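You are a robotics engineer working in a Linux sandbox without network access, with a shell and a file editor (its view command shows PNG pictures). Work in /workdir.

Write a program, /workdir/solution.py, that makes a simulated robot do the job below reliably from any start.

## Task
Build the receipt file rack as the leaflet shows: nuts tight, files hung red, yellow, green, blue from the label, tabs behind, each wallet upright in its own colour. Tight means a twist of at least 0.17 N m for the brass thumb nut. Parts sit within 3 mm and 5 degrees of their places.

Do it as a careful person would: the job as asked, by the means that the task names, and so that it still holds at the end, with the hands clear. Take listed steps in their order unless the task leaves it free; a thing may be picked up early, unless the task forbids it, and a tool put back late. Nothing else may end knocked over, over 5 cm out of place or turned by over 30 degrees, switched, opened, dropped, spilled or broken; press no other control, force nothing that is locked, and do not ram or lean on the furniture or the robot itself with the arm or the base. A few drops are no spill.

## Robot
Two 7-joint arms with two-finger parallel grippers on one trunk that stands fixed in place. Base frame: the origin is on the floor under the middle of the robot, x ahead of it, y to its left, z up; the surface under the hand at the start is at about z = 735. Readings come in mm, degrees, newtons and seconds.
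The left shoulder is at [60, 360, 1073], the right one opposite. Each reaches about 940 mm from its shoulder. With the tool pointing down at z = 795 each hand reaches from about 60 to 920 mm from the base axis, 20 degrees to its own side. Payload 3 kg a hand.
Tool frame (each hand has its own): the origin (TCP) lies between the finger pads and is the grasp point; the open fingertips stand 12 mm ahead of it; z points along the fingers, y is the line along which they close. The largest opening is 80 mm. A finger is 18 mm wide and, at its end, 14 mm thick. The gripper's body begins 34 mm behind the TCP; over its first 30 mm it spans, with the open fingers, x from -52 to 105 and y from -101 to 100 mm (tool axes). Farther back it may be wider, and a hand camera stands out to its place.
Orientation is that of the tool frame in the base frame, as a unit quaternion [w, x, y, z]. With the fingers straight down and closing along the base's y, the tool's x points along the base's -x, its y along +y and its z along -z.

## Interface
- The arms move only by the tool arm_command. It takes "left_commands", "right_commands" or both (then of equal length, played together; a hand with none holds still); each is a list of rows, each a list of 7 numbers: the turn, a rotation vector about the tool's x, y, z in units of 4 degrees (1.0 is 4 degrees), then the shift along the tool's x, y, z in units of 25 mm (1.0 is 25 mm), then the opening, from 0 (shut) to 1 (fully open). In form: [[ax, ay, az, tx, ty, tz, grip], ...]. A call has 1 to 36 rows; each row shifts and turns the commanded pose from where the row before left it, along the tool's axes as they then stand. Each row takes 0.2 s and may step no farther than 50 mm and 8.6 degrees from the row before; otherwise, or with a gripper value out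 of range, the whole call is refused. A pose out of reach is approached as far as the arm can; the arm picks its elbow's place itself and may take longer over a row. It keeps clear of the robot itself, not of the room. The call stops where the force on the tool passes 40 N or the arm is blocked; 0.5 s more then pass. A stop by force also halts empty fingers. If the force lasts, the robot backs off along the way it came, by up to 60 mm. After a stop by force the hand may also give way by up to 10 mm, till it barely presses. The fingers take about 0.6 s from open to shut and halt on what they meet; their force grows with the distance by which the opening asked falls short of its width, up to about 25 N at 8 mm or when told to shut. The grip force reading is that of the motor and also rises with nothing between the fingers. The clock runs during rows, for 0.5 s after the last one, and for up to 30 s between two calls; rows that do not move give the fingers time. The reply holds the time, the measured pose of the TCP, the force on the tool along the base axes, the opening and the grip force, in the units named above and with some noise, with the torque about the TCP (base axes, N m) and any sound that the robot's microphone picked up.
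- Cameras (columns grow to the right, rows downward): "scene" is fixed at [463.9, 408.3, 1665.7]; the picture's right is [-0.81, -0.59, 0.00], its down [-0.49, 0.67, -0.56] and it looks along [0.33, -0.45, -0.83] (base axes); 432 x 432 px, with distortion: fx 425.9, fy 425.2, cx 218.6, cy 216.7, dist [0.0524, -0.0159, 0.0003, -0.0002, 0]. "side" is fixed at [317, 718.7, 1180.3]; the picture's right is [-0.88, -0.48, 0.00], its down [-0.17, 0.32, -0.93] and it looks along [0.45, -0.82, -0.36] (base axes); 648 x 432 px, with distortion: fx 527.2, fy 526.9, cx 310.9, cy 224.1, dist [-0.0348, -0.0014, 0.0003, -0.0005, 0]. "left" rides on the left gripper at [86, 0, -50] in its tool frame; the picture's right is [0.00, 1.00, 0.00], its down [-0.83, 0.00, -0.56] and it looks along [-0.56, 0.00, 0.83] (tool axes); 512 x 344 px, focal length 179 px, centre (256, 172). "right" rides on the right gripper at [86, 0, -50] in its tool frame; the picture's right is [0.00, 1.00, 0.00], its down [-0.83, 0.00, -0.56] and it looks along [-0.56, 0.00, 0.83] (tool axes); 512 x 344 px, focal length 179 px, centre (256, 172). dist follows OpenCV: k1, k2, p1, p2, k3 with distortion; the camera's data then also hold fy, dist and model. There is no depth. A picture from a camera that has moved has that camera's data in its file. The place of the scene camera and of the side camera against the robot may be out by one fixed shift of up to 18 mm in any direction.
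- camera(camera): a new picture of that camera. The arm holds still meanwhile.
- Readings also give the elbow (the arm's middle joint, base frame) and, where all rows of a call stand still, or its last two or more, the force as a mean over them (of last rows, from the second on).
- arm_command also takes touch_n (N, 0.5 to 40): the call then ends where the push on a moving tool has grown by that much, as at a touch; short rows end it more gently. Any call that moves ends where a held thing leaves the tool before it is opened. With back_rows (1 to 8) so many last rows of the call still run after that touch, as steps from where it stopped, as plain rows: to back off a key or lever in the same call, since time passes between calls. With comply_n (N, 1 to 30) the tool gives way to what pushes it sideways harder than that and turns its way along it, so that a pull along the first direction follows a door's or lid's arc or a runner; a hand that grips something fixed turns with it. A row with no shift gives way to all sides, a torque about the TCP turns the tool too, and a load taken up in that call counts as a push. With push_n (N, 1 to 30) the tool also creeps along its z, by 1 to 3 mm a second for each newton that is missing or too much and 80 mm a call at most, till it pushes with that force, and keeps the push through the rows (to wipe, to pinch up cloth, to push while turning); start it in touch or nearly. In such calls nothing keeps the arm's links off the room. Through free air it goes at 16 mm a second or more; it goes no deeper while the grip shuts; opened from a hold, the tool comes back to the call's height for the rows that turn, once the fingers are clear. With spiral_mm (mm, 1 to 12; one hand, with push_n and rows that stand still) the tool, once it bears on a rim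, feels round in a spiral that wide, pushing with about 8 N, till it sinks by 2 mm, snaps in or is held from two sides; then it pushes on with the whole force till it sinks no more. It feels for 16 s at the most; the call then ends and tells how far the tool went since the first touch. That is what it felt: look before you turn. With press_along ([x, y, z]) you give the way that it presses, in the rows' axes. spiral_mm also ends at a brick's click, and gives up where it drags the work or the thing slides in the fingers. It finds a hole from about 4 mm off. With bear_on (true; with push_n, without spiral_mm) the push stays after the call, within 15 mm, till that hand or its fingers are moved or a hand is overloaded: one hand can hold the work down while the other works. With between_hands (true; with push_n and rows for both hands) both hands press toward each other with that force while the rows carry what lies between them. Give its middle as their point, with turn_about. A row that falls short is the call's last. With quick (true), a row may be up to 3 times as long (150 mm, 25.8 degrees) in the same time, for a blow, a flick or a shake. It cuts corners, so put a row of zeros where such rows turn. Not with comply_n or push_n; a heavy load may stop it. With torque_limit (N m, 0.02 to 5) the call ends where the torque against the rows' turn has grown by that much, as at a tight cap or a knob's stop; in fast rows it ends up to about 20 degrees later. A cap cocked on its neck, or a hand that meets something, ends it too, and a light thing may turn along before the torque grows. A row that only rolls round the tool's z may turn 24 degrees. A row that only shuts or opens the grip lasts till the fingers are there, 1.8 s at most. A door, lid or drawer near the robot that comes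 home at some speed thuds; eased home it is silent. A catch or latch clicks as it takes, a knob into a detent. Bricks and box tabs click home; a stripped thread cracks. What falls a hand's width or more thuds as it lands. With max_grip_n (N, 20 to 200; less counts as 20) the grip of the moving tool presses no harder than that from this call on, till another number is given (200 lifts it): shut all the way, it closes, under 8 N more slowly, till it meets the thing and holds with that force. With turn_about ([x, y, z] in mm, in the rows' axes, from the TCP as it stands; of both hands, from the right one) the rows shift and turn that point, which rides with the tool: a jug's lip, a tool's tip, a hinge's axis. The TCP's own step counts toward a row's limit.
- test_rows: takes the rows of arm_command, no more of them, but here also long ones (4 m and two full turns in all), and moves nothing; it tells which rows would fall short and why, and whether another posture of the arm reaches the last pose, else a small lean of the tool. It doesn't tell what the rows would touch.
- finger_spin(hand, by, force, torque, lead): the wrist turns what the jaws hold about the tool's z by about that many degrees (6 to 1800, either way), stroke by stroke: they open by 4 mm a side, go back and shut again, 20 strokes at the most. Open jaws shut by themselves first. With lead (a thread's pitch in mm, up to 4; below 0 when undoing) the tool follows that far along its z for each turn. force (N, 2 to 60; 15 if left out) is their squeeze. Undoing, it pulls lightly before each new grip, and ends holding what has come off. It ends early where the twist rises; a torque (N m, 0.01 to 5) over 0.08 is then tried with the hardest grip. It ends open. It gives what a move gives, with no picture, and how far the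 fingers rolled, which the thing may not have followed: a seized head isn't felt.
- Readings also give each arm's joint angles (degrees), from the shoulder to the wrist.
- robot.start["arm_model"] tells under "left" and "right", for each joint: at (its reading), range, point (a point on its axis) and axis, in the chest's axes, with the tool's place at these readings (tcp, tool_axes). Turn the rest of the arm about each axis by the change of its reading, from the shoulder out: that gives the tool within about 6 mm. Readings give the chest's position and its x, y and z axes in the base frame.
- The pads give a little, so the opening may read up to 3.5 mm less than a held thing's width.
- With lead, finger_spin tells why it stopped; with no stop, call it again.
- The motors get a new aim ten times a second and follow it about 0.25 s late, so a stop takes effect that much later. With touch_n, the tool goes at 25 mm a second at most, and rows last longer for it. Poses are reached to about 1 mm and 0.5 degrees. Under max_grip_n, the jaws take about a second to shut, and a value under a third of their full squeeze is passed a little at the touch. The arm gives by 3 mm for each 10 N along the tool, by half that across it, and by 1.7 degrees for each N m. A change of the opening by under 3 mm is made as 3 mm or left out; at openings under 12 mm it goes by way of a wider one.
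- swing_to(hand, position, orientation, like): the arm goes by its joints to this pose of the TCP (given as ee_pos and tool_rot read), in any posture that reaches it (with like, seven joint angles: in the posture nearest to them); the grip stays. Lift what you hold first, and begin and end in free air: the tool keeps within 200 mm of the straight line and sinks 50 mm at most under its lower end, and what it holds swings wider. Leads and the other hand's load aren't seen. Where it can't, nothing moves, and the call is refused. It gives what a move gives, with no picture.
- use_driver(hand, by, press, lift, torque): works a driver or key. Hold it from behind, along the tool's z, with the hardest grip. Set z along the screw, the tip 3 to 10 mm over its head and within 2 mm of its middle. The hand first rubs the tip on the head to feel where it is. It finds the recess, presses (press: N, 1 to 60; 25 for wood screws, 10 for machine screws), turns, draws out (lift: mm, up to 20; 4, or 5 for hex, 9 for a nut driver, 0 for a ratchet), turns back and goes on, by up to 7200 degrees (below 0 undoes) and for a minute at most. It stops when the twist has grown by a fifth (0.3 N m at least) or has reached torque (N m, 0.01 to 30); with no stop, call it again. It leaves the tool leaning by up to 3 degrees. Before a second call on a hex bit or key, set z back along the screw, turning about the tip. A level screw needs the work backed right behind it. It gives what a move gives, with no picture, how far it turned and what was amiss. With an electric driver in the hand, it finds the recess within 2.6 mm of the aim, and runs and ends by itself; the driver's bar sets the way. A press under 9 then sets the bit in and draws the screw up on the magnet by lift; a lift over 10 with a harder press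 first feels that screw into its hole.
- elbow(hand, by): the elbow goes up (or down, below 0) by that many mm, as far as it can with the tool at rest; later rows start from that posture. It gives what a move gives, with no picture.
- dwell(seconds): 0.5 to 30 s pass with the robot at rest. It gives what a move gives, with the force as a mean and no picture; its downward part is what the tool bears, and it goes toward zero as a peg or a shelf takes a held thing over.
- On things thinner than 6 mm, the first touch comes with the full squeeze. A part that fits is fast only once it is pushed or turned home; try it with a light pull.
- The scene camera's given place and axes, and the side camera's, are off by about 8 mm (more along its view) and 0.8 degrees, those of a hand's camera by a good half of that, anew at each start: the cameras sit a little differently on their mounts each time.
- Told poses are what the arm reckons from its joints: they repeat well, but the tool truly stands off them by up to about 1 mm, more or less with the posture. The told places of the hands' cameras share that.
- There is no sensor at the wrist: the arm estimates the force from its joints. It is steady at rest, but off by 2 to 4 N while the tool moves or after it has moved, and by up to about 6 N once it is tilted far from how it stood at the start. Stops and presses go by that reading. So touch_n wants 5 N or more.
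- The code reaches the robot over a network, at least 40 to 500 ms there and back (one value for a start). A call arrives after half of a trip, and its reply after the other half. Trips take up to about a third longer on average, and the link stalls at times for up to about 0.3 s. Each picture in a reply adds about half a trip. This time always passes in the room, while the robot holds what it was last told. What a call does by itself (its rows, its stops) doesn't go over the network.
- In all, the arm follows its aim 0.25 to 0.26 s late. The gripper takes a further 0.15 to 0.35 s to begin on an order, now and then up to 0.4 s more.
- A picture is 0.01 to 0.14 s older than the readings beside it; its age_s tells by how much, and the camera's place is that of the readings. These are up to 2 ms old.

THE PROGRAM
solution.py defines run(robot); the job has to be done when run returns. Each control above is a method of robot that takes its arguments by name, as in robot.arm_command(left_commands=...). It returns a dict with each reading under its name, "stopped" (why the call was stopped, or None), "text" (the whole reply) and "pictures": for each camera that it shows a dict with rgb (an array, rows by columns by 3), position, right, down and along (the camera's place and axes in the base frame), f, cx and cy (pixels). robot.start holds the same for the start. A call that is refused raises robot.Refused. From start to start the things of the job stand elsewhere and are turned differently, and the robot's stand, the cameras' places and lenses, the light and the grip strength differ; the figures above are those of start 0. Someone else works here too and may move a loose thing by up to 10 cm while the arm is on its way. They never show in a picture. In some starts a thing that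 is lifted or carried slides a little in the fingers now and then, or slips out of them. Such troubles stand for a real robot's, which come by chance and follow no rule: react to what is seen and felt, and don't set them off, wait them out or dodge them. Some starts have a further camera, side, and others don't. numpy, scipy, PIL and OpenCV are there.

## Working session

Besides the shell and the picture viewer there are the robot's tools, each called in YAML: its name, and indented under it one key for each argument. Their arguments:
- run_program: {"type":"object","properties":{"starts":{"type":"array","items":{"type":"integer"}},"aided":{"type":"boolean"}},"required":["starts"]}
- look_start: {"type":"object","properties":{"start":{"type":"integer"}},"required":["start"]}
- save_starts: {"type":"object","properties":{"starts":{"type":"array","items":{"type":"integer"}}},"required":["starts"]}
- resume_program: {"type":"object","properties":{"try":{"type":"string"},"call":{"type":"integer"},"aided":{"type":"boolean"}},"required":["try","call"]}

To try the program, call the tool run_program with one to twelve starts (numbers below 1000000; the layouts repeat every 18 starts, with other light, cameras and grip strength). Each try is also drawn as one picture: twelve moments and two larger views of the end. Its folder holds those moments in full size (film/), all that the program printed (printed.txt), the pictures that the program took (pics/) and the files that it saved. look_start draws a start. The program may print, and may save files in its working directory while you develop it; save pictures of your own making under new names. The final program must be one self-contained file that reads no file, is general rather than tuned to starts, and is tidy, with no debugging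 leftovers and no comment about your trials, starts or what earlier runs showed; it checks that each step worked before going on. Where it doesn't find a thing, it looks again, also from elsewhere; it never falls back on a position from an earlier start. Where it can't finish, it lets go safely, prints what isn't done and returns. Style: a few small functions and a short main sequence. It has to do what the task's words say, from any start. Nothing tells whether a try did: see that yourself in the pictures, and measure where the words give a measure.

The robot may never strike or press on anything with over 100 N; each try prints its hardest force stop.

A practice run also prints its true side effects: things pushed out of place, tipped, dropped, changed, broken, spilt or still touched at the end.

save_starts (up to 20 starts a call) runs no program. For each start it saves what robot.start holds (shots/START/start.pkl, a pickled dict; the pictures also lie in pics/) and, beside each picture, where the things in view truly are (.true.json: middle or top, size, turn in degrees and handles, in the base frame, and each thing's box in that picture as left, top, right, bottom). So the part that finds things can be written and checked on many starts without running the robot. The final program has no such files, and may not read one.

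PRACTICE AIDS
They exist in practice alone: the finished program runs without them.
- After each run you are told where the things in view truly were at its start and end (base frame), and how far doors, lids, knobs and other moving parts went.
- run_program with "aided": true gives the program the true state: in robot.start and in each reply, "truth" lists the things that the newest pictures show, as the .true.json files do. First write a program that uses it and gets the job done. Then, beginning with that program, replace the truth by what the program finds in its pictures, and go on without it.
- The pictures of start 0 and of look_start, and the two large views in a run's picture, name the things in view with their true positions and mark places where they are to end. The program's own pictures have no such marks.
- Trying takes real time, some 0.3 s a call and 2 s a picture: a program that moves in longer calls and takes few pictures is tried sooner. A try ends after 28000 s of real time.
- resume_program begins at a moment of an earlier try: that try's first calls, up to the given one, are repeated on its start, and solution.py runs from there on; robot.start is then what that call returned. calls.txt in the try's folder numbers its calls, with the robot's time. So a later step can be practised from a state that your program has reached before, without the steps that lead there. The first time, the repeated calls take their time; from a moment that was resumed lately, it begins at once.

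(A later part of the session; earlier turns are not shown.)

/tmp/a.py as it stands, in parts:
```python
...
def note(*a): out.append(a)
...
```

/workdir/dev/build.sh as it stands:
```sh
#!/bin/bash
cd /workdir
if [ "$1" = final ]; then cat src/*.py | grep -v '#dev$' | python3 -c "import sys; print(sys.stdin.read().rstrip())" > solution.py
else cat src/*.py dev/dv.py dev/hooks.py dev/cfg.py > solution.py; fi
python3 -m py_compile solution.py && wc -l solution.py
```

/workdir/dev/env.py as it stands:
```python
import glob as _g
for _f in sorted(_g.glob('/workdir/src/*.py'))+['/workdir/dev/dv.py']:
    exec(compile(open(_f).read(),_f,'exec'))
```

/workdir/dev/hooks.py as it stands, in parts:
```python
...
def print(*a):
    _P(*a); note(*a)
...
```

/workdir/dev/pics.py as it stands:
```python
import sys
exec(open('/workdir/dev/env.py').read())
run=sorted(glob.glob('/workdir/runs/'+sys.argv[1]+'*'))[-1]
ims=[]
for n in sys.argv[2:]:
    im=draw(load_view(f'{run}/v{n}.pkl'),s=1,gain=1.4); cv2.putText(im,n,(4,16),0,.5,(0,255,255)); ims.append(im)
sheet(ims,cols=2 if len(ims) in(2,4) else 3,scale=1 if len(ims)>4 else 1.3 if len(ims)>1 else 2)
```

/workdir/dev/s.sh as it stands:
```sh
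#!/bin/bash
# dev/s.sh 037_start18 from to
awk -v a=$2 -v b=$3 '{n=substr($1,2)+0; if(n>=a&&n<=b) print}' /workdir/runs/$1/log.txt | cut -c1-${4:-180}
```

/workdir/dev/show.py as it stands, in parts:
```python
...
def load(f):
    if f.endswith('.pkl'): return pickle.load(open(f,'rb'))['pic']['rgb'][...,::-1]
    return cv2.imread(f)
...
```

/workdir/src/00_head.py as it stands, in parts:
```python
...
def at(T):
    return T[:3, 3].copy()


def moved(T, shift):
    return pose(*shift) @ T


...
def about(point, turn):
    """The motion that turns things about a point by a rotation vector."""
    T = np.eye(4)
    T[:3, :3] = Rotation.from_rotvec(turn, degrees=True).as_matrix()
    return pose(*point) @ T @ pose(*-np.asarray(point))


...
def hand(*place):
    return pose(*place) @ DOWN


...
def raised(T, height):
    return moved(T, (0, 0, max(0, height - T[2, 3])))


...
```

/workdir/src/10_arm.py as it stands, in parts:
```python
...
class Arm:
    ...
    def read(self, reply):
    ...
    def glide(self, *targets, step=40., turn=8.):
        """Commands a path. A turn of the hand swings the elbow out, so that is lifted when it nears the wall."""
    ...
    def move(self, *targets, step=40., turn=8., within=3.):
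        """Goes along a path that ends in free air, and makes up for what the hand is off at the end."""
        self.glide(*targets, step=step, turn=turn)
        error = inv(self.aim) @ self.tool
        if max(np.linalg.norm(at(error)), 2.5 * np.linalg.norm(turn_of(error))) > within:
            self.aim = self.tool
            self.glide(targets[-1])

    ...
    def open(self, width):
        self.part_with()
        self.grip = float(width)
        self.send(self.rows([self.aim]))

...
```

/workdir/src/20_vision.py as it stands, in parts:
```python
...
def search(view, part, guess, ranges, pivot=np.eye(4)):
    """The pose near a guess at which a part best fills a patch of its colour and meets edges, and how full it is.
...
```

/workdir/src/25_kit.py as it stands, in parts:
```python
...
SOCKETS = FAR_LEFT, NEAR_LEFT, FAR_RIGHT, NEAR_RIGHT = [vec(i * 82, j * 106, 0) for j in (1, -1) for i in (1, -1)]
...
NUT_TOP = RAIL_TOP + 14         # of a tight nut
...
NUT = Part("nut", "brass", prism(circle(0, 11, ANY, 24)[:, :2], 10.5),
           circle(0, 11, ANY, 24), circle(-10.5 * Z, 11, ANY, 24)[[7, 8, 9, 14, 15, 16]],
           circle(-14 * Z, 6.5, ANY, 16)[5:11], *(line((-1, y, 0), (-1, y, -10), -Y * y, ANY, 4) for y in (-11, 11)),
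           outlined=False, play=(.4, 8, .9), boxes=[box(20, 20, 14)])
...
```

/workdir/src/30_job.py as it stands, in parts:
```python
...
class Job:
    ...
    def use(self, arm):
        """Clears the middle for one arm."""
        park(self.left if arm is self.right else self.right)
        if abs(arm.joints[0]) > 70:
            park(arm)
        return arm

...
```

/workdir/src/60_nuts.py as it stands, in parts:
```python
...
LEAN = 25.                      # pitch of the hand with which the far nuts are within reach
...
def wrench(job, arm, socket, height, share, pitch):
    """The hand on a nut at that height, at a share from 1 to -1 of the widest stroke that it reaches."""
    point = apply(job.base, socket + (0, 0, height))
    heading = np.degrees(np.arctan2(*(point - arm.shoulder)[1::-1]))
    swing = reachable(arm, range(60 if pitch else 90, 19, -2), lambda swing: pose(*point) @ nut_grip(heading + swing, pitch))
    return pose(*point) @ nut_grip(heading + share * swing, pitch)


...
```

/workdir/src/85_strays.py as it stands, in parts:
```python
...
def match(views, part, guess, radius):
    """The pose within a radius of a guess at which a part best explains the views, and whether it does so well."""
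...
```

```bash
cd /workdir && dev/s.sh 062_start108 525 625 250 | grep -v "match\|flips\|test\|swing\|TRUTH"; awk '$1>=560 && $1<=570' runs/062_start108/elbow.txt | cut -c1-200
```

```text
[530] nut 530 [  0.1   -0.48 159.37] 0.76 0.7
[541] nut 541 [  0.07  -0.34 157.15] 0.79 0.75
[548] nut 548 [  0.    -0.02 156.25] 0.77 0.73
[561] twist [-0.06 -0.01 -0.07 -0.21 -0.19 -0.16 -0.11 -0.13] -0.09
[565] nut 565 [  0.06  -0.3  156.08] 0.79 0.7
[569]   r 33  at [ 857.19 -195.44  929.49] err [ 1.43 -1.46  4.9 ] [   1.     0.2 -113.8] f [ 2.7 -1.9 -0.6] t [-0.02  0.16  0.11] w 0.0 row 16 (right hand): the held thing left the tool; the comma
[569] the far right nut: the hand met something while it turned a nut
[569]   where stroke:1125 <- tighten:1199 <- set_nut:1218 <- attempt:1760
[569] REPORT left [ 480.  349. 1040.   -0.    0.    0.] False
[569] REPORT right [ 857. -195.  929.  -42.   25.    1.] False
[592] hunted nut [ 853.58 -195.42  922.56    0.52   -0.03   -0.05] 0.06
[596] nut 596 [  0.31  -1.46 155.69] 0.9 0.61
[610] twist [-0.05  0.02  0.13  0.02 -0.14 -0.16 -0.2  -0.23] -0.06
[613] nut 613 [  0.32  -1.53 155.94] 0.77 0.64
560 r [ 855. -195.  924.   32.   25.    0.] elbow [ 351. -356. 1222.] j [ -5.  49.  22.  78.  -9.  32. -19.]
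561 r [ 855. -195.  924.   32.   25.    0.] elbow [ 350. -356. 1223.] j [ -5.  49.  21.  78.  -9.  32. -19.]
562 r [ 855. -195.  924.   72.   25.    0.] elbow [ 369. -381. 1176.] j [-13.  59.  35.  62.  -8.  54. -63.]
563 r [ 856. -195.  924.   11.   25.    0.] elbow [ 344. -324. 1231.] j [  4.  47.   9.  79. -11.  30.   7.]
564 r [ 856. -195.  924.   12.   25.    0.] elbow [ 344. -324. 1231.] j [  4.  47.   9.  79. -11.  30.   6.]
566 r [ 855. -195.  924.   72.   25.   -0.] elbow [ 369. -382. 1176.] j [-13.  60.  36.  62.  -9.  54. -63.]
567 r [ 856. -194.  925.   72.   25.   -0.] elbow [ 369. -381. 1176.] j [-13.  59.  36.  62.  -9.  54. -62.]
568 r [ 855. -195.  925.   71.   25.    0.] elbow [ 369. -382. 1176.] j [-13.  60.  36.  62.  -9.  54. -62.]
569 r [ 857. -195.  929.  -42.   25.    1.] elbow [ 341. -254. 1202.] j [ 25.  53. -15.  66. -12.  49.  66.]
```

```bash
cd /workdir && dev/s.sh 062_start108 745 830 200 | grep -v "match\|flips\|test\|swing\|TRUTH\|REPORT"; echo; dev/s.sh 062_start108 980 1030 200 | grep -v "match\|flips\|test\|swing\|TRUTH\|REPORT"
```

```text
[746] base 746 [774.87 -89.06 765.99  -1.41] 1.0
[750] locate blue file 750 [796.99 253.08 869.     0.07] 0.9 0.85
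[754]   l 9 touch_n=6 at [782.   267.5  861.33] err [-0.01  0.43  0.35] [0.3 0.1 0.4] f [-0.3  0.   0. ] t [-0.03 -0.19  0.14] w 13.4 
[760] sight blue file 760 [-0.64 -1.4  -3.19  0.24  0.89 -1.01] 0.75
[763]   l 15 touch_n=5 at [744.9  -73.9  990.53] err [-0.88  0.11 -0.1 ] [-0.3 -0.1 -0. ] f [-0.4 -0.5 -1.2] t [ 0.17 -0.14  0.12] w 1.8 
[764]   l 14 touch_n=5 at [746.1  -73.7  920.73] err [0.31 0.25 0.09] [-0.3 -0.1 -0. ] f [ 0.3 -0.9 -0.8] t [0.25 0.02 0.18] w 1.8 
[766]   l 8 touch_n=5 at [746.2  -74.3  910.13] err [ 0.43 -0.32  5.49] [-0.8 -0.1 -0. ] f [-0.3 -0.9  1.3] t [-0.14 -0.14  0.18] w 1.8 row 8 (left hand): TOUCH; the commanded pose now lies on the
[766] hang [-44.59  -0.24 148.62 -90.06   0.78   0.12]
[771] file 771 [-39.66   2.77 149.   -90.01   1.06   0.24] 0.97 0.4
[771] the blue file: the blue file does not hang on the rails
[771]   where see_filed:1291 <- set_file:1316 <- attempt:1760
[785] hunted blue file [732.99 -86.11 917.69 -91.75   1.41   0.01] 1.41
[790] base 790 [774.85 -89.23 765.98  -1.42] 0.56
[793] file 793 [-39.45  -0.59 149.   -89.23  -0.45   0.09] 0.96 0.38
[793] the blue file: the blue file does not hang on the rails
[793]   where see_filed:1291 <- set_file:1316 <- attempt:1760
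[807] hunted blue file [732.73 -86.32 915.66 -91.68   1.22   0.61] 1.37
[810] base 810 [774.91 -89.37 765.98  -1.4 ] 0.56
[813] file 813 [-41.01   1.79 149.01 -89.87   0.45   0.66] 0.96 0.43
[815]   l 26 touch_n=8 at [795.6  -89.6  913.63] err [-1.31  0.29 -0.4 ] [ 0.1  0.2 -0.2] f [ 0.  -1.1  2.3] t [0.19 0.01 0.3 ] w 80.0 
[819] file 819 [ 51.12   1.9  148.99 -90.13   0.04   0.26] 0.95 0.77
[820] == checkpoint 15 call 820 t 1632.4
[823] base 823 [774.73 -89.31 765.98  -1.45] 1.0
[827] locate green file 827 [794.97 120.94 869.    -0.18] 0.85 0.67
[830]   l 9 touch_n=6 at [779.   134.7  860.63] err [-1.   -0.28 -0.4 ] [ 0.1  0.1 -0.1] f [ 2.1 -1.   1.1] t [0.04 0.07 0.08] w 12.8 

[983]   r 8 touch_n=6 at [ 746.29 -435.24  867.09] err [-0.15  0.43 -0.95] [ 0.   0.1 -0.1] f [0.8 0.3 0.9] t [-0.12  0.1   0.34] w 27.8 
[990] sight blue wallet 990 [ 0.64 -0.31  1.21  0.01  0.36  0.17] 0.86
[992]   r 6 touch_n=5 at [ 825.39 -155.04 1038.69] err [ 1.12 -0.68 -0.02] [ 0.  0. -0.] f [ 0.4 -1.6 -0.5] t [0.25 0.18 0.04] w 10.8 
[993]   r 6 touch_n=5 at [ 824.59 -155.24 1010.69] err [ 0.34 -0.8   0.35] [ 0.1 -0.  -0.1] f [ 0.  -0.8 -2. ] t [0.16 0.1  0.09] w 10.8 
[994]   r 6 touch_n=5 at [ 824.99 -154.84  993.19] err [ 0.67 -0.45 11.26] [-0.1 -0.  -0.1] f [ 0.9 -2.1 -2.2] t [0.37 0.16 0.09] w 10.8 row 5 (right hand): TOUCH; the commanded pose now lies on th
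[994] the blue wallet: a wallet does not go into its file
[994]   where file_wallet:1351 <- set_wallet:1374 <- attempt:1760
[1000]   r 27 touch_n=5 at [ 593.89 -293.74  867.79] err [-0.17  1.03  8.59] [-0.1 -0.  -0. ] f [ 0.   0.2 -0.3] t [-0.39 -0.29  0.39] w 10.8 row 25 (right hand): TOUCH; the commanded pose now lies on
[1014] hunted blue wallet [ 615.32 -353.18  880.02  -69.97    0.02    0.48] 0.48
[1017] filed 1017 0.06
[1021] locate blue wallet 1021 [ 615.94 -352.94  880.02  -69.3 ] 0.97 0.72
[1024]   r 8 touch_n=6 at [ 593.19 -291.84  867.79] err [ 0.18  0.33 -0.22] [ 0.3 -0.1 -0.1] f [ 1.1  0.1 -0.9] t [-0.17 -0.02  0.31] w 28.0 
```

```bash
cd /workdir && grep -h "twist" runs/062*/log.txt | tr -d '[]' | awk '{m=9; for(i=3;i<=10;i++) if($i<m)m=$i; printf "%.2f ", $11-m}'; echo; dev/s.sh 062_start108 596 640 200 | grep "twist\|nut\|check"; grep "\] file " runs/062*/log.txt | sed 's/runs.062_start//; s/.log.txt//; s/  */ /g' | awk '$NF<0.6' | cut -c1-120; python3 dev/pics.py 062_start108 771 793 813 819
```

```text
0.36 0.49 0.56 0.34 0.37 0.32 0.57 0.26 0.25 0.32 0.37 0.53 0.25 0.14 0.15 0.30 0.22 0.31 0.39 0.30 0.34 0.46 0.43 0.35 0.31 0.35 0.26 0.07 0.32 0.31 0.21 0.14 0.22 0.33 0.48 0.50 0.32 0.34 0.07 0.20 0.34 0.27 0.12 0.17 0.14 0.23 0.26 0.39 0.52 0.08 0.61 0.48 0.40 0.21 0.25 0.37 0.22 0.31 0.20 0.35 0.17 0.31 0.26 0.23 0.26 
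[596] nut 596 [  0.31  -1.46 155.69] 0.9 0.61
[610] twist [-0.05  0.02  0.13  0.02 -0.14 -0.16 -0.2  -0.23] -0.06
[613] nut 613 [  0.32  -1.53 155.94] 0.77 0.64
[626] twist [-0.05 -0.05  0.   -0.03 -0.18 -0.23 -0.25 -0.26] -0.12
[629] nut 629 [  0.36  -1.64 155.68] 0.78 0.57
100:[685] file 685 [ 51.78 -0.23 149. -89.93 0.03 0.17] 0.94 0.58
100:[779] file 779 [-51.16 0.58 149.01 -89.63 0.02 0.18] 0.95 0.58
101:[819] file 819 [-51.72 -0.2 149.01 -90.33 0.01 0.17] 0.95 0.58
106:[730] file 730 [-44.71 0.29 149. -90.23 0.52 0.11] 0.89 0.53
106:[736] file 736 [ 51.31 0.33 149. -89.9 0.05 -0.04] 0.94 0.58
106:[763] file 763 [-44.38 -0.21 149. -90.25 0.19 0.03] 0.93 0.59
106:[832] file 832 [-52.94 0.82 149. -89.96 0.02 0.07] 0.94 0.58
107:[730] file 730 [ 50.49 -0.54 149. -90. 0.02 0.01] 0.95 0.58
108:[771] file 771 [-39.66 2.77 149. -90.01 1.06 0.24] 0.97 0.4
108:[793] file 793 [-39.45 -0.59 149. -89.23 -0.45 0.09] 0.96 0.38
108:[813] file 813 [-41.01 1.79 149.01 -89.87 0.45 0.66] 0.96 0.43
109:[724] file 724 [ 16.5 0.34 149.01 -89.98 0.03 0.14] 0.95 0.57
110:[1020] file 1020 [-45.11 0.27 149. -89.47 -0.03 0.17] 0.87 0.59
110:[1026] file 1026 [ 16.38 1.47 149. -91.15 0.03 0.01] 0.92 0.57
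110:[1164] file 1164 [-50.6 -2. 149.01 -89.89 -0.13 0.28] 0.95 0.59
110:[1176] file 1176 [-50.44 -0.15 149.01 -89.58 -0.09 0.15] 0.95 0.59
111:[843] file 843 [-50.36 0.13 149. -90.14 -0.03 0.2 ] 0.95 0.58
```

View /workdir/v/a.png

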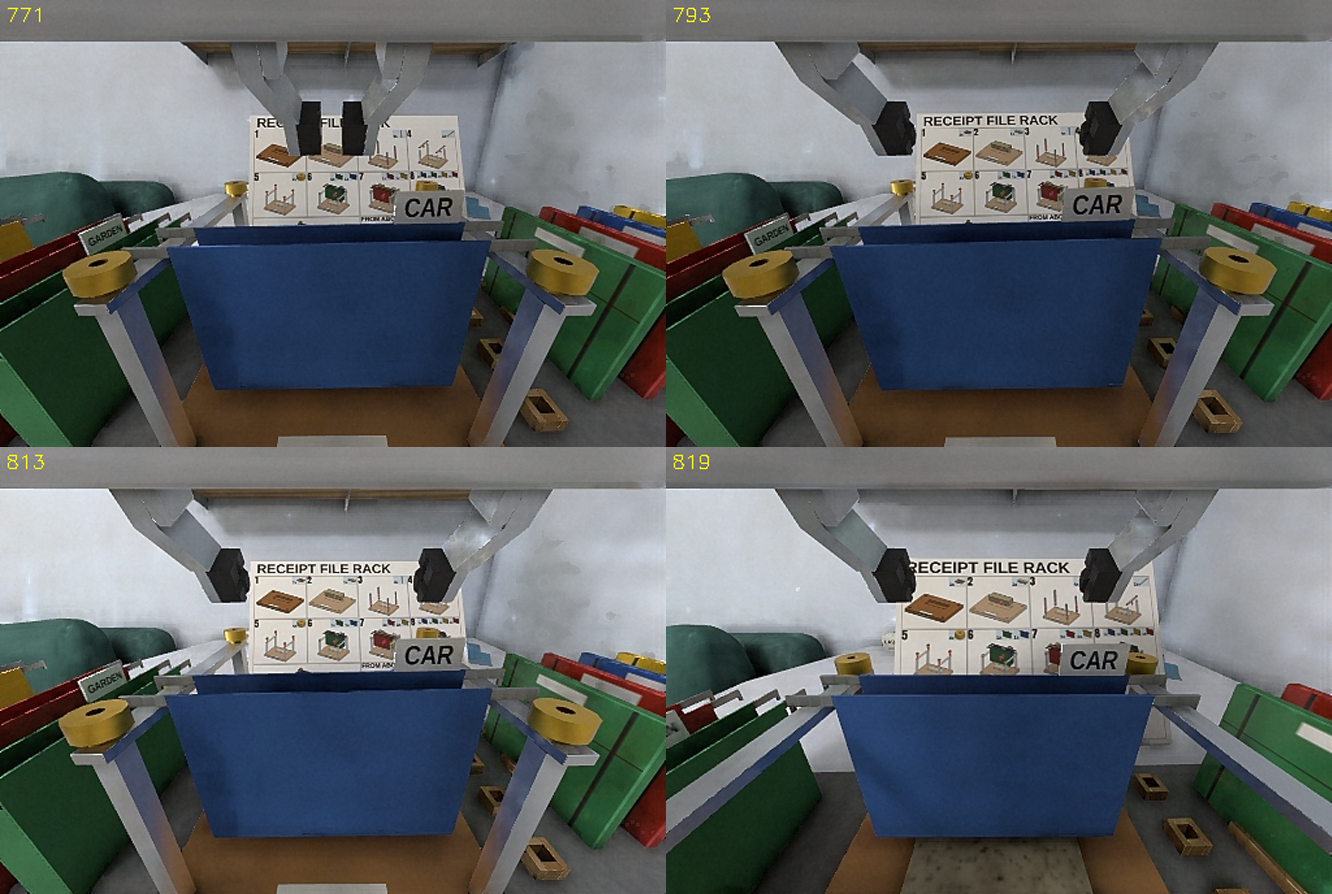

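```bash
cd /workdir && F="match\|flips\|test\|swing\|TRUTH\|REPORT"; dev/s.sh 062_start110 1070 1180 190 | grep -v "$F"; echo; dev/s.sh 062_start110 474 490 190 | grep -v "$F"; echo;  dev/s.sh 062_start110 800 860 190 | grep -v "$F"; echo; dev/s.sh 062_start105 940 975 190 | grep -v "$F"
```

```text
[1070]   l 9 touch_n=6 at [780.6  172.1  860.31] err [ 0.32 -0.91 -0.68] [-0.1  0.  -0. ] f [-0.6 -0.9 -2.7] t [ 0.08 -0.2   0.03] w 13.6 
[1076] sight red file 1076 [-1.11  1.12 -0.37  0.06 -0.22 -0.24] 0.82
[1078]   l 15 touch_n=5 at [706.8  -73.6  987.51] err [ 0.47 -0.34  0.25] [-0.   0.3  0.1] f [ 1.7  2.8 -1.8] t [-0.09  0.2   0.12] w 1.6 
[1079]   l 15 touch_n=5 at [706.5  -73.6  954.61] err [ 0.12 -0.27 37.36] [-0.   0.3  0.1] f [ 2.6  0.  -4.7] t [-0.14  0.28 -0.08] w 1.6 row 9 (left hand): TOUCH; the commanded pose now lie
[1079] the red file: a file does not go in between the rails
[1079]   where hang_file:1269 <- set_file:1314 <- attempt:1760
[1083]   l 27 touch_n=5 at [596.6  192.5  860.91] err [1.13 0.44 7.6 ] [-0.1 -0.  -0.2] f [ 1.7  2.3 -1.8] t [-0.13  0.17  0.08] w 1.6 row 25 (left hand): TOUCH; the commanded pose now lies 
[1098] hunted red file [615.33 183.34 866.61 -69.84  -0.08   0.38] 0.39
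[1102] base 1102 [772.58 -87.06 765.97  -0.13] 1.0
[1106] locate red file 1106 [616.43 184.43 866.61 -70.67] 0.96 0.6
[1109]   l 9 touch_n=6 at [599.   194.7  858.61] err [ 0.75  0.76 -0.02] [-0.   0.1 -0. ] f [ 0.5  0.5 -1.5] t [0.01 0.01 0.21] w 12.4 
[1115] sight red file 1115 [ 0.17 -0.24  0.03  0.14  0.4   0.44] 0.78
[1117]   l 15 touch_n=5 at [708.4  -71.   986.51] err [ 0.53  0.63 -0.62] [-0.  -0.3 -0. ] f [ 5.3  1.1 -1.1] t [0.1  0.49 0.02] w 1.6 
[1118]   l 14 touch_n=5 at [708.5  -71.2  976.61] err [ 0.62  0.45 59.47] [ 0.1 -0.3 -0. ] f [ 1.7 -1.  -0.4] t [ 0.01  0.14 -0.06] w 1.6 row 4 (left hand): TOUCH; the commanded pose now lie
[1118] the red file: a file does not go in between the rails
[1118]   where hang_file:1269 <- set_file:1314 <- attempt:1760
[1122]   l 27 touch_n=5 at [595.4  193.1  859.21] err [-0.75 -0.7   6.07] [0.1 0.1 0.2] f [ 1.8 -0.2 -2.2] t [-0.08  0.1   0.08] w 1.6 row 26 (left hand): TOUCH; the commanded pose now lies 
[1137] hunted red file [613.03 183.18 866.59 -69.65   0.05   0.43] 0.43
[1140] base 1140 [772.3  -87.15 765.97  -0.14] 1.0
[1144] locate red file 1144 [614.18 184.13 866.59 -70.63] 0.95 0.65
[1147]   l 9 touch_n=6 at [596.1  195.   858.61] err [0.07 1.39 0.05] [0.  0.1 0.4] f [ 2.6  1.2 -2.1] t [-0.12  0.13  0.07] w 12.8 
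[1153] sight red file 1153 [ 1.1  -0.15  0.1   0.19  0.41  0.39] 0.73
[1156]   l 15 touch_n=5 at [707.5  -70.7  987.51] err [0.02 0.06 0.39] [-0.1 -0.2 -0.2] f [ 1.1 -0.7 -1.4] t [ 0.   -0.02  0.07] w 1.6 
[1157]   l 15 touch_n=5 at [707.5  -71.1  917.21] err [ 0.04 -0.31  0.17] [-0.1 -0.2 -0.2] f [ 3.7 -1.1 -3.2] t [0.12 0.17 0.02] w 1.6 
[1159]   l 8 touch_n=5 at [707.4  -71.2  905.51] err [-0.06 -0.45  4.4 ] [ 0.1 -0.2 -0.1] f [ 1.4 -0.3 -1.9] t [ 0.02 -0.1  -0.02] w 1.6 row 8 (left hand): TOUCH; the commanded pose now lies
[1159] hang [-51.14  -0.43 147.49 -90.09  -0.02   0.26]
[1164] file 1164 [-50.6   -2.   149.01 -89.89  -0.13   0.28] 0.95 0.59
[1167]   l 9 touch_n=6 at [707.8  -74.5  906.01] err [ 0.03 -0.46 -0.93] [-0.2 -0.2  0. ] f [1.4 0.3 0.3] t [-0.06 -0.02  0.13] w 9.6 
[1171]   l 8 touch_n=5 at [707.8  -72.4  906.11] err [ 0.48 -0.44  5.13] [-0.1 -0.2  0.1] f [ 2.   1.  -0.6] t [-0.05  0.1   0.12] w 1.6 row 8 (left hand): TOUCH; the commanded pose now lies
[1171] hang [-50.51  -0.36 148.19 -89.84   0.07   0.16]
[1176] file 1176 [-50.44  -0.15 149.01 -89.58  -0.09   0.15] 0.95 0.59
[1177] == checkpoint 18 call 1177 t 2128.6

[476] base 476 [772.11 -87.01 765.97   0.14] 1.0
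[480] locate nut 480 [ 629.71 -102.27  758.03   -0.08] 1.0 0.75
[483] locate nut 483 [ 629.18 -101.64  758.03   -0.  ] 1.0 0.93
[486]   l 4 touch_n=6 at [ 629.5  -101.5   760.91] err [0.28 0.11 0.34] [-0.4  0.  -0.1] f [ 2.3 -0.3 -0.4] t [-0.01  0.07  0.17] w 29.2 row 4 (left hand): TOUCH; the commanded pose now lies
[486] the near left nut: the fingers came down on the nut
[486]   where grasp:648 <- take_nut:1087 <- fetch_nut:1098 <- set_nut:1213 <- attempt:1760

[803] catch 800 803 [-0.5  0.4  4.8] 20.34 14.99
[804]   r 15 push_n=6 at [ 690.5  -192.53  929.96] err [ 0.11  0.17 -1.07] [ 0.2 -0.3  0.1] f [-1.2 -0.1  5.6] t [-0.07 -0.28 -0.18] w 21.6 
[809] nut 809 [  0.07  -0.27 161.85] 0.77 0.8
[822] nut 822 [  0.05  -0.2  158.21] 0.76 0.77
[832] nut 832 [  0.07  -0.27 154.02] 0.84 0.36
[832] the near right nut: the nut is not on its stud
[832]   where nut_height:1137 <- tighten:1195 <- set_nut:1218 <- attempt:1760
[855] hunted nut [ 689.85 -192.39  922.71    1.42    0.31   -0.37] 0.48
[859] nut 859 [ -0.    -0.01 156.17] 0.81 0.77

[940] base 940 [771.98  10.16 765.98   0.08] 1.0
[944] locate green file 944 [794.71 220.78 869.     0.01] 0.86 0.76
[948]   l 9 touch_n=6 at [779.1  234.8  863.67] err [-0.64  0.05  2.62] [-0.2  0.   0.2] f [-0.7  0.8  1.6] t [-0.12  0.06 -0.07] w 13.1 row 9 (left hand): TOUCH; the commanded pose now lies
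[948] the green file: the fingers came down on the green file
[948]   where grasp:648 <- take_file:1244 <- set_file:1313 <- attempt:1760
[962] hunted green file [795.21 221.44 867.09  -0.06  -0.35  -0.88] 0.94
[965] base 965 [771.64  10.09 765.98   0.04] 1.0
[969] locate green file 969 [793.97 220.54 867.09  -0.07] 0.89 0.71
[972]   l 9 touch_n=6 at [778.1  235.1  858.67] err [-0.85  0.53 -0.39] [-0.1  0.   0.1] f [1.6 0.7 1.2] t [-0.14  0.3  -0.03] w 13.4 
```

```bash
cd /workdir && python3 - <<'E'
import re,glob,numpy as np
for d in sorted(glob.glob('runs/062*')):
    s=''
    for l in open(d+'/log.txt'):
        m=re.match(r'\[\d+\] nut \d+ \[(.*?)\] (\S+) (\S+)',l)
        if m: s+=f' {float(m[1].split()[2])-156:.1f}'
        m=re.match(r'\[\d+\] twist \[(.*?)\] (\S+)',l)
        if m: s+=f' <{float(m[2])-min(map(float,m[1].split())):.2f}>'
        if re.search(r'checkpoint 1[1-4] ',l): s+=' |'
    print(d[-3:],s)
E
grep -h twist runs/062_start10[0134]/log.txt | cut -c1-100
```

```text
100  5.8 3.2 1.0 -0.2 <0.36> | 5.8 1.9 0.1 <0.49> | 5.5 2.9 0.7 0.1 <0.56> | 5.5 2.2 -0.2 <0.34> |
101  5.8 3.5 1.1 0.1 <0.37> | 5.6 2.1 0.3 <0.32> | 5.6 3.2 0.9 -0.1 <0.57> | 5.8 2.1 0.1 <0.26> |
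102  5.8 3.7 1.7 0.1 <0.25> | 6.0 2.5 0.2 <0.32> | 5.6 3.0 1.0 -0.2 <0.37> | 5.6 2.1 0.3 <0.53> |
103  5.7 3.6 1.4 -0.2 <0.25> | 5.8 2.2 0.4 <0.14> 0.1 <0.15> 0.2 <0.30> | 5.8 3.6 1.2 0.2 <0.22> | 5.8 2.4 0.3 <0.31> |
104  5.4 3.2 1.0 -0.1 <0.39> | 5.7 2.2 0.1 <0.30> | 5.9 3.3 1.1 0.1 <0.34> | 5.6 2.0 0.3 <0.46> |
105  5.8 3.5 1.0 0.1 <0.43> | 5.6 2.3 0.0 <0.35> | 5.8 3.3 0.9 -0.2 <0.31> | 5.5 2.2 -0.1 <0.35> |
106  5.3 3.1 1.0 -0.2 <0.26> | 5.6 1.9 -0.2 <0.07> -0.5 <0.32> | 5.8 3.4 1.2 -0.0 <0.31> | 5.7 2.2 0.4 <0.21> 0.1 <0.14> 0.2 <0.22> 0.2 <0.33> |
107  5.2 3.2 1.0 -0.0 <0.48> | 5.6 1.7 -0.0 <0.50> | 6.0 3.8 1.3 0.3 <0.32> | 5.4 2.2 0.2 <0.34> |
108  5.7 4.6 3.2 2.0 0.3 <0.07> -0.0 <0.20> -0.1 <0.34> | 6.3 2.6 0.6 <0.27> | 6.1 3.4 1.2 0.2 <0.12> 0.1 -0.3 <0.17> -0.1 <0.14> -0.3 <0.23> | 5.9 2.6 0.3 <0.26> |
109  5.9 3.5 1.3 0.1 <0.39> | 5.9 2.6 0.1 <0.52> | 5.7 3.1 0.6 <0.08> -0.1 <0.61> | 5.4 2.1 0.3 <0.48> |
110  5.5 4.3 2.7 1.2 0.4 <0.40> | 6.0 2.0 0.1 <0.21> -0.1 <0.25> | 5.8 3.4 1.1 0.1 <0.37> | 5.8 2.2 -2.0 0.2 <0.22> 0.2 <0.31> |
111  5.9 3.7 1.2 0.3 <0.20> 0.1 <0.35> | 5.8 2.2 -0.0 <0.17> 1.0 0.1 <0.31> | 5.7 3.3 1.1 -0.1 <0.26> | 5.6 2.3 0.1 <0.23> 0.3 <0.26> |
[367] twist [-0.35 -0.23 -0.12 -0.23 -0.15 -0.29 -0.31 -0.31] 0.01
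[459] twist [-0.18 -0.13  0.07  0.15  0.2   0.07 -0.03  0.01] 0.31
[557] twist [-0.45 -0.41 -0.24 -0.15 -0.07 -0.2  -0.41 -0.32] 0.11
[648] twist [-0.38 -0.14 -0.15 -0.03 -0.02 -0.25 -0.35 -0.27] -0.04
[378] twist [-0.36 -0.27 -0.19 -0.24 -0.08 -0.25 -0.35 -0.32] 0.01
[456] twist [-0.42 -0.21 -0.17 -0.14 -0.1  -0.35 -0.49 -0.44] -0.17
[567] twist [-0.57 -0.51 -0.43 -0.34 -0.23 -0.3  -0.38 -0.42] 0.0
[686] twist [-0.38 -0.25 -0.3  -0.25 -0.11 -0.32 -0.28 -0.37] -0.12
[396] twist [-0.03 -0.15 -0.    0.04  0.06 -0.24 -0.07 -0.13] 0.01
[463] twist [-0.06 -0.11 -0.04  0.02  0.07  0.04  0.03 -0.08] 0.03
[480] twist [-0.06  0.12 -0.14 -0.03 -0.19 -0.05  0.06 -0.03] -0.04
[496] twist [ 0.   -0.02 -0.14 -0.14 -0.27 -0.04 -0.18  0.01] 0.03
[591] twist [ 0.13 -0.   -0.04 -0.21  0.03 -0.04  0.03 -0.02] 0.01
[682] twist [ 0.17  0.01 -0.1   0.07  0.09  0.08  0.12  0.1 ] 0.21
[378] twist [-0.41 -0.24 -0.29 -0.21 -0.19 -0.26 -0.39 -0.41] -0.02
[466] twist [-0.31 -0.26 -0.24 -0.18 -0.16 -0.26 -0.36 -0.31] -0.06
[563] twist [-0.39 -0.39 -0.21 -0.21 -0.14 -0.25 -0.39 -0.44] -0.1
[672] twist [-0.31 -0.41 -0.24 -0.17 -0.29 -0.42 -0.22 -0.12] 0.04
```

```bash
cd /workdir && grep "checkpoint 1[0-4]" runs/062_start103/log.txt; cat > dev/cfg.py <<'E'
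RESUME='062_start103/ck_14'; FIRST='-'
def diff(arm):
    start, R = arm.aim, []
    for grip in (32, 0, 32):
        arm.open(32)
        arm.glide(about(at(start), 5*Z) @ start, start)
        arm.open(grip); r=[]
        for step in range(1, 9):
            arm.glide(about(at(start), -5 * step * Z) @ start)
            r.append(np.r_[arm.torque @ arm.tool[:3,2], arm.torque@Z, np.linalg.norm(arm.force)])
        R.append(np.array(r)); note('grip',grip,arm.width,arm.robot.last[arm.name+'_grasp_force'],'\n',R[-1].T)
    arm.open(32)
    note('DIFF',(R[1]-R[0]).T[:2].mean(1),(R[1]-R[2]).T[:2].mean(1),(R[2]-R[0]).T[:2].mean(1))
def experiment(job):
    job.part=NUT
    for socket in SOCKETS:
        arm=job.left if socket[1]>0 else job.right
        arm.grip=32.; pitch=LEAN if socket[0]>0 else 0
        job.use(arm).move(raised(arm.aim, 980), wrench(job, arm, socket, NUT_TOP + 50, 0, LEAN))
        arm.move(wrench(job, arm, socket, NUT_TOP, 0, LEAN))
        arm.move(wrench(job, arm, socket, NUT_TOP, .9, pitch),within=1.5)
        note('socket',socket); diff(arm)
        arm.move(moved(arm.aim, (0, 0, 30)), hand(*at(arm.aim) + (-60, 0, 60), 0, 15))
E
dev/build.sh dev
```

```text
[272] == checkpoint 10 call 272 t 391.9
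[398] == checkpoint 11 call 398 t 694.0
[498] == checkpoint 12 call 498 t 919.9
[593] == checkpoint 13 call 593 t 1191.1
[684] == checkpoint 14 call 684 t 1394.2
1935 solution.py
```

resume_program:
  try: "062_start103"
  call: 684

```text
start 103: the program ran to its end; ended at 1586 s after 159 calls; force stops 0; side effects: none; picture: runs/063_start103/film.png
truly, at the start (base frame, mm): granite weight middle [615.0, -300.0, 759.0], turned -134.0 degrees; square post middle [720.0, -218.0, 826.0], turned -90.0 degrees; square post middle [775.0, -218.0, 826.0], turned -90.0 degrees; square post middle [830.0, -218.0, 826.0], turned -90.0 degrees; square post middle [885.0, -218.0, 826.0], turned -90.0 degrees; file rail middle [610.0, -36.0, 755.0], turned -90.0 degrees; file rail middle [657.0, -36.0, 755.0], turned -90.0 degrees; red receipt file middle [795.0, 237.0, 817.0], turned 0.0 degrees; red paper wallet middle [810.0, -333.0, 812.0], turned 0.0 degrees; yellow receipt file middle [795.0, 369.0, 817.0], turned 0.0 degrees; yellow paper wallet middle [810.0, -437.0, 812.0], turned 0.0 degrees; green receipt file middle [795.0, 171.0, 817.0], turned 0.0 degrees; green paper wallet middle [810.0, -281.0, 812.0], turned 0.0 degrees; blue receipt file middle [795.0, 303.0, 817.0], turned 0.0 degrees; blue paper wallet middle [810.0, -385.0, 812.0], turned 0.0 degrees; brass thumb nut middle [630.0, 329.0, 751.0], turned -90.0 degrees
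truly, at the end (base frame, mm): granite weight middle [802.0, -39.0, 765.0], turned -90.0 degrees; square post middle [854.0, 67.0, 832.0], turned -92.0 degrees; square post middle [691.0, 67.0, 832.0], turned -92.0 degrees; square post middle [690.0, -145.0, 833.0], turned -93.0 degrees; square post middle [854.0, -145.0, 832.0], turned -93.0 degrees; file rail middle [771.0, -145.0, 905.0], turned -180.0 degrees; file rail middle [773.0, 67.0, 905.0], turned 1.0 degrees; red receipt file middle [795.0, 237.0, 817.0], turned 0.0 degrees; red paper wallet middle [810.0, -333.0, 812.0], turned 0.0 degrees; yellow receipt file middle [795.0, 369.0, 817.0], turned 0.0 degrees; yellow paper wallet middle [810.0, -437.0, 812.0], turned 0.0 degrees; green receipt file middle [795.0, 171.0, 817.0], turned 0.0 degrees; green paper wallet middle [810.0, -281.0, 812.0], turned 0.0 degrees; blue receipt file middle [795.0, 303.0, 817.0], turned 0.0 degrees; blue paper wallet middle [810.0, -385.0, 812.0], turned 0.0 degrees; brass thumb nut middle [691.0, -145.0, 915.0], turned -38.0 degrees
```

```bash
cd /workdir; cat runs/063_start103/log.txt | cut -c1-150; grep -n "def finger_spin\|finger_spin" -r dev notes* 2>/dev/null | head -3; ls
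```

```text
[686] swing right [-0.5  -0.26 -0.12] 0.5 [0.4, -20.1, 0.9, 144.9, 0.3, 55.0, 1.4]
[689] socket [ 82. 106.   0.]
[700] grip 32 31.6 0.0 
 [[ 0.09  0.03  0.2  -0.03  0.22 -0.08  0.13  0.06]
 [-0.14 -0.07 -0.19  0.1  -0.26  0.07 -0.14 -0.02]
 [ 1.99  1.37  1.1   1.07  1.68  1.36  1.73  0.42]]
[711] grip 0 21.7 21.6 
 [[ 0.01  0.08 -0.04  0.14 -0.24  0.05 -0.03  0.02]
 [ 0.02 -0.05  0.06 -0.23  0.19 -0.08  0.05 -0.01]
 [ 1.37  1.41  3.29  2.36  2.22  1.99  1.17  0.46]]
[722] grip 32 31.6 0.1 
 [[ 0.01  0.16 -0.02  0.02  0.04  0.05  0.19  0.07]
 [-0.04 -0.2  -0.02 -0.03 -0.02 -0.11 -0.15 -0.07]
 [ 1.81  2.02  1.64  1.58  2.26  2.95  1.27  2.24]]
[723] DIFF [-0.08  0.08] [-0.07  0.07] [-0.01  0.  ]
[727] socket [-82. 106.   0.]
[738] grip 32 31.6 0.0 
 [[-0.17 -0.22  0.06 -0.05 -0.1  -0.04  0.12  0.16]
 [ 0.17  0.22 -0.06  0.05  0.1   0.04 -0.12 -0.16]
 [ 1.8   2.27  2.12  1.98  1.68  1.97  2.43  2.2 ]]
[749] grip 0 21.3 21.8 
 [[-0.06 -0.33 -0.09 -0.1   0.08 -0.1  -0.17 -0.02]
 [ 0.06  0.33  0.09  0.1  -0.08  0.1   0.17  0.02]
 [ 1.34  1.45  1.7   1.38  1.65  3.86  1.22  1.81]]
[760] grip 32 32.2 0.2 
 [[-0.03 -0.06  0.02 -0.03  0.09  0.   -0.16  0.02]
 [ 0.03  0.06 -0.02  0.03 -0.09  0.    0.16 -0.02]
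 [ 1.35  1.66  1.19  1.36  1.48  1.9   1.39  1.47]]
[761] DIFF [-0.07  0.07] [-0.08  0.08] [ 0.01 -0.01]
[764] swing left [ 0.2  -0.4  -0.21] 0.34 [0.5, -20.0, 0.8, 144.9, 0.5, 54.9, 0.8]
[768] socket [  82. -106.    0.]
[779] grip 32 32.2 0.0 
 [[ 0.06  0.09 -0.04  0.02 -0.08  0.02  0.04  0.07]
 [-0.14 -0.31 -0.09 -0.16 -0.01 -0.01 -0.1  -0.16]
 [ 0.77  2.44  1.04  1.73  1.37  2.1   2.01  1.21]]
[790] grip 0 21.3 22.7 
 [[ 0.13 -0.02 -0.04 -0.04  0.05  0.02  0.23 -0.09]
 [-0.23 -0.03 -0.09  0.02 -0.21 -0.1  -0.26  0.11]
 [ 2.5   2.08  1.76  1.84  1.92  1.05  1.22  0.73]]
[801] grip 32 32.3 0.0 
 [[-0.06  0.06  0.21  0.    0.08 -0.04 -0.    0.  ]
 [ 0.   -0.09 -0.16 -0.12 -0.15 -0.09 -0.12  0.02]
 [ 1.22  1.47  1.85  1.56  0.93  1.12  0.7   1.44]]
[802] DIFF [0.01 0.02] [-0.   -0.01] [0.01 0.03]
[807] socket [ -82. -106.    0.]
[818] grip 32 32.3 0.0 
 [[ 0.03  0.03  0.11  0.13  0.09  0.13  0.19  0.21]
 [-0.03 -0.03 -0.11 -0.13 -0.09 -0.13 -0.19 -0.21]
 [ 1.88  1.36  1.6   2.11  1.21  0.73  1.14  0.72]]
[829] grip 0 21.6 22.0 
 [[-0.03 -0.16 -0.07  0.1   0.15  0.15 -0.12 -0.03]
 [ 0.03  0.16  0.07 -0.1  -0.15 -0.15  0.12  0.03]
 [ 1.05  1.03  1.21  1.68  4.54  3.33  2.18  3.53]]
[840] grip 32 31.5 0.1 
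 [[ 0.23  0.16  0.14  0.2   0.17  0.15  0.06  0.08]
 [-0.23 -0.16 -0.14 -0.2  -0.17 -0.15 -0.06 -0.08]
 [ 1.29  2.07  1.75  1.22  1.45  1.24  1.43  0.85]]
[841] DIFF [-0.12  0.12] [-0.15  0.15] [ 0.03 -0.03]
[843] == checkpoint end call 843 t 1586.3
__pycache__
dev
pics
runs
shots
solution.py
src
start0
tools_truth.py
v
```

```bash
cd /workdir; grep -l "finger_spin" runs/*/calls.txt | head -20; grep -h -i "finger_spin\|rolled\|twist rose\|torque" runs/0[012]*/printed.txt runs/0[012]*/log.txt 2>/dev/null | cut -c1-260 | head -30
```

```text
runs/021_start3/calls.txt
runs/022_start3/calls.txt
runs/023_start3/calls.txt
runs/024_start3/calls.txt
left_ft_torque: [0.0, 0.02, 0.0]
right_ft_torque: [-0.04, -0.09, 0.03]
dict_keys(['stopped', 'text', 'time_s', 'left_ee_pos', 'left_tool_rot', 'left_wrist_force', 'left_ft_torque', 'left_gripper_width', 'left_grasp_force', 'left_joint angles', 'left_elbow', 'right_ee_pos', 'right_tool_rot', 'right_wrist_force', 'right_ft_torque',
left_ft_torque: [0.29, 0.06, 0.17]
right_ft_torque: [0.16, -0.16, 0.14]
left_ft_torque: [0.29, 0.06, 0.17]
right_ft_torque: [0.16, -0.16, 0.14]
[265] [680.5  119.9  927.37] [ 2.2 -1.1 -0.6] [0.02 0.31 0.  ] the grip shut on nothing ['time_s: 405.9', 'heard: thud', 'fingers rolled: 240.0', 'strokes: 2', 'stopped: the grip shut on nothing']
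[265] [690.4  118.7  926.47] [ 0.8 -1.8 -1.2] [ 0.15  0.12 -0.09] None ['time_s: 424.6', 'fingers rolled: 720.0', 'strokes: 5']
[268] [691.1  119.3  925.07] [ 1.8 -0.1 -1.8] [-0.01  0.3  -0.02] None ['time_s: 476.4', 'fingers rolled: 720.0', 'strokes: 5']
[271] [690.6  119.2  923.87] [ 1.  -0.8 -2.3] [ 0.03  0.2  -0.07] None ['time_s: 528.8', 'fingers rolled: 720.0', 'strokes: 5']
[274] [689.2  117.2  924.17] [ 0.6 -0.7 -1.6] [ 0.14  0.09 -0.07] None ['time_s: 589.1', 'fingers rolled: 720.0', 'strokes: 5']
```

```bash
cd /workdir && python3 - <<'E'
import re,glob,numpy as np
for d in sorted(glob.glob('runs/0[456]*')):
    try: L=open(d+'/log.txt').read()
    except: continue
    R=[(np.array(list(map(float,m[1].split()))),float(m[2])) for m in re.finditer(r'twist \[(.*?)\] (\S+)',L)]
    W=[float(x) for x in re.findall(r'push_n=6 .* w (\S+)',L) if 18<float(x)<23]
    if len(R)>=3: print(d[5:], len(R), 'mean',np.round(np.mean([r.mean()-z for r,z in R]),2), 'each',np.round([r.mean()-z for r,z in R],2),'sd',np.round(np.mean([r.std() for r,z in R]),2),'w',np.round(np.mean(W),2), 'LOST' in L)
E
sed -n 1,60p runs/021_start3/log.txt | cut -c1-200 | head -5; python3 -c "
import pickle;d=pickle.load(open('/workdir/shots/0/start.pkl','rb'));print(d.keys())"
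```

```text
042_start46 5 mean -0.18 each [-0.26 -0.22 -0.02 -0.24 -0.18] sd 0.12 w nan False
042_start53 4 mean -0.24 each [-0.21 -0.24 -0.15 -0.35] sd 0.1 w nan False
042_start56 8 mean -0.11 each [-0.23 -0.15 -0.1  -0.08 -0.11 -0.03  0.02 -0.17] sd 0.08 w nan False
042_start58 5 mean -0.12 each [-0.07 -0.16 -0.22 -0.02 -0.12] sd 0.11 w nan True
049_start65 4 mean -0.21 each [-0.2  -0.14 -0.36 -0.15] sd 0.13 w 21.4 False
049_start66 4 mean -0.22 each [-0.27 -0.2  -0.24 -0.18] sd 0.08 w 21.32 False
049_start67 4 mean -0.21 each [-0.37 -0.09 -0.21 -0.16] sd 0.11 w 21.3 False
049_start70 4 mean -0.08 each [-0.11  0.   -0.06 -0.14] sd 0.11 w 21.37 False
049_start71 3 mean -0.17 each [-0.08 -0.2  -0.23] sd 0.11 w 21.2 False
049_start72 4 mean -0.2 each [-0.32 -0.13 -0.22 -0.12] sd 0.1 w 21.55 False
049_start75 4 mean -0.22 each [-0.25 -0.2  -0.28 -0.16] sd 0.08 w 21.5 False
049_start80 4 mean -0.27 each [-0.28 -0.18 -0.49 -0.16] sd 0.11 w 21.12 False
054_start85 5 mean -0.19 each [-0.24 -0.16 -0.26 -0.08 -0.22] sd 0.1 w 21.05 True
054_start86 5 mean -0.16 each [ 0.05 -0.33 -0.2  -0.05 -0.29] sd 0.08 w 21.4 False
054_start87 6 mean -0.1 each [-0.14 -0.16 -0.14  0.02 -0.11 -0.09] sd 0.1 w 21.22 True
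054_start88 4 mean -0.19 each [-0.19 -0.14 -0.23 -0.19] sd 0.1 w 21.35 True
054_start89 5 mean -0.11 each [-0.08 -0.1  -0.14 -0.11 -0.1 ] sd 0.1 w 21.6 False
054_start90 4 mean -0.27 each [-0.33 -0.25 -0.28 -0.22] sd 0.11 w 21.32 True
054_start92 5 mean -0.11 each [-0.01 -0.21 -0.1  -0.11 -0.12] sd 0.08 w 21.43 False
054_start98 7 mean -0.11 each [-0.2  -0.13 -0.03 -0.04 -0.12 -0.1  -0.15] sd 0.09 w 21.45 True
062_start100 4 mean -0.27 each [-0.26 -0.29 -0.39 -0.16] sd 0.11 w 21.37 False
062_start101 4 mean -0.24 each [-0.27 -0.12 -0.4  -0.16] sd 0.1 w 21.4 False
062_start102 4 mean -0.2 each [-0.14 -0.17 -0.24 -0.23] sd 0.1 w 21.25 True
062_start103 6 mean -0.07 each [-0.08 -0.05  0.   -0.13 -0.02 -0.14] sd 0.08 w 21.55 True
062_start104 4 mean -0.25 each [-0.28 -0.2  -0.2  -0.31] sd 0.09 w 21.4 False
062_start105 4 mean -0.2 each [-0.26 -0.18 -0.15 -0.21] sd 0.11 w 21.21 True
062_start106 8 mean -0.1 each [-0.19  0.04 -0.14 -0.17 -0.12 -0.02 -0.07 -0.11] sd 0.09 w 21.59 False
062_start107 4 mean -0.21 each [-0.31 -0.22 -0.12 -0.19] sd 0.13 w 21.15 True
062_start108 9 mean -0.07 each [ 0.02 -0.07 -0.14 -0.12 -0.03 -0.02 -0.01 -0.13 -0.11] sd 0.1 w 21.6 False
062_start109 5 mean -0.22 each [-0.24 -0.29  0.02 -0.32 -0.26] sd 0.12 w 21.17 False
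062_start110 6 mean -0.14 each [-0.25 -0.09 -0.1  -0.2  -0.05 -0.18] sd 0.1 w 21.3 True
062_start111 7 mean -0.14 each [-0.07 -0.19 -0.1  -0.16 -0.17 -0.12 -0.16] sd 0.08 w 21.4 False
[244]   l 7  at [588.6  302.5  933.57] err [-1.4  -0.7  -6.43] [ 0.  -0.2  0.1] f [ 0.9  0.3 -0.6] w 40.1 
[245]   l 1  at [589.   302.5  933.67] err [-1.   -0.7  -6.33] [0.1 0.  0.2] f [0.2 0.7 0.1] w 40.1 
[246] locate nut 246 [631.47 320.38 758.     0.01] 0.96 0.85
[247]   l 4  at [631.   319.5  801.77] err [-0.47 -0.88 -6.23] [0.1 0.1 0.2] f [ 0.4 -1.  -0.5] w 40.1 
[248]   l 1  at [630.7  319.4  801.37] err [-0.77 -0.98 -6.63] [0.1 0.  0.2] f [ 1.3 -1.3 -1.3] w 40.1 
dict_keys(['stopped', 'text', 'time_s', 'left_ee_pos', 'left_tool_rot', 'left_wrist_force', 'left_ft_torque', 'left_gripper_width', 'left_grasp_force', 'left_joint angles', 'left_elbow', 'right_ee_pos', 'right_tool_rot', 'right_wrist_force', 'right_ft_torque', 'right_gripper_width', 'right_grasp_force', 'right_joint angles', 'right_elbow', 'chest position', 'chest axes', 'pictures', 'arm_model'])
numpy/_core/fromnumeric.py:3860: RuntimeWarning: Mean of empty slice.
  return _methods._mean(a, axis=axis, dtype=dtype,
numpy/_core/_methods.py:144: RuntimeWarning: invalid value encountered in scalar divide
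  ret = ret.dtype.type(ret / rcount)
```

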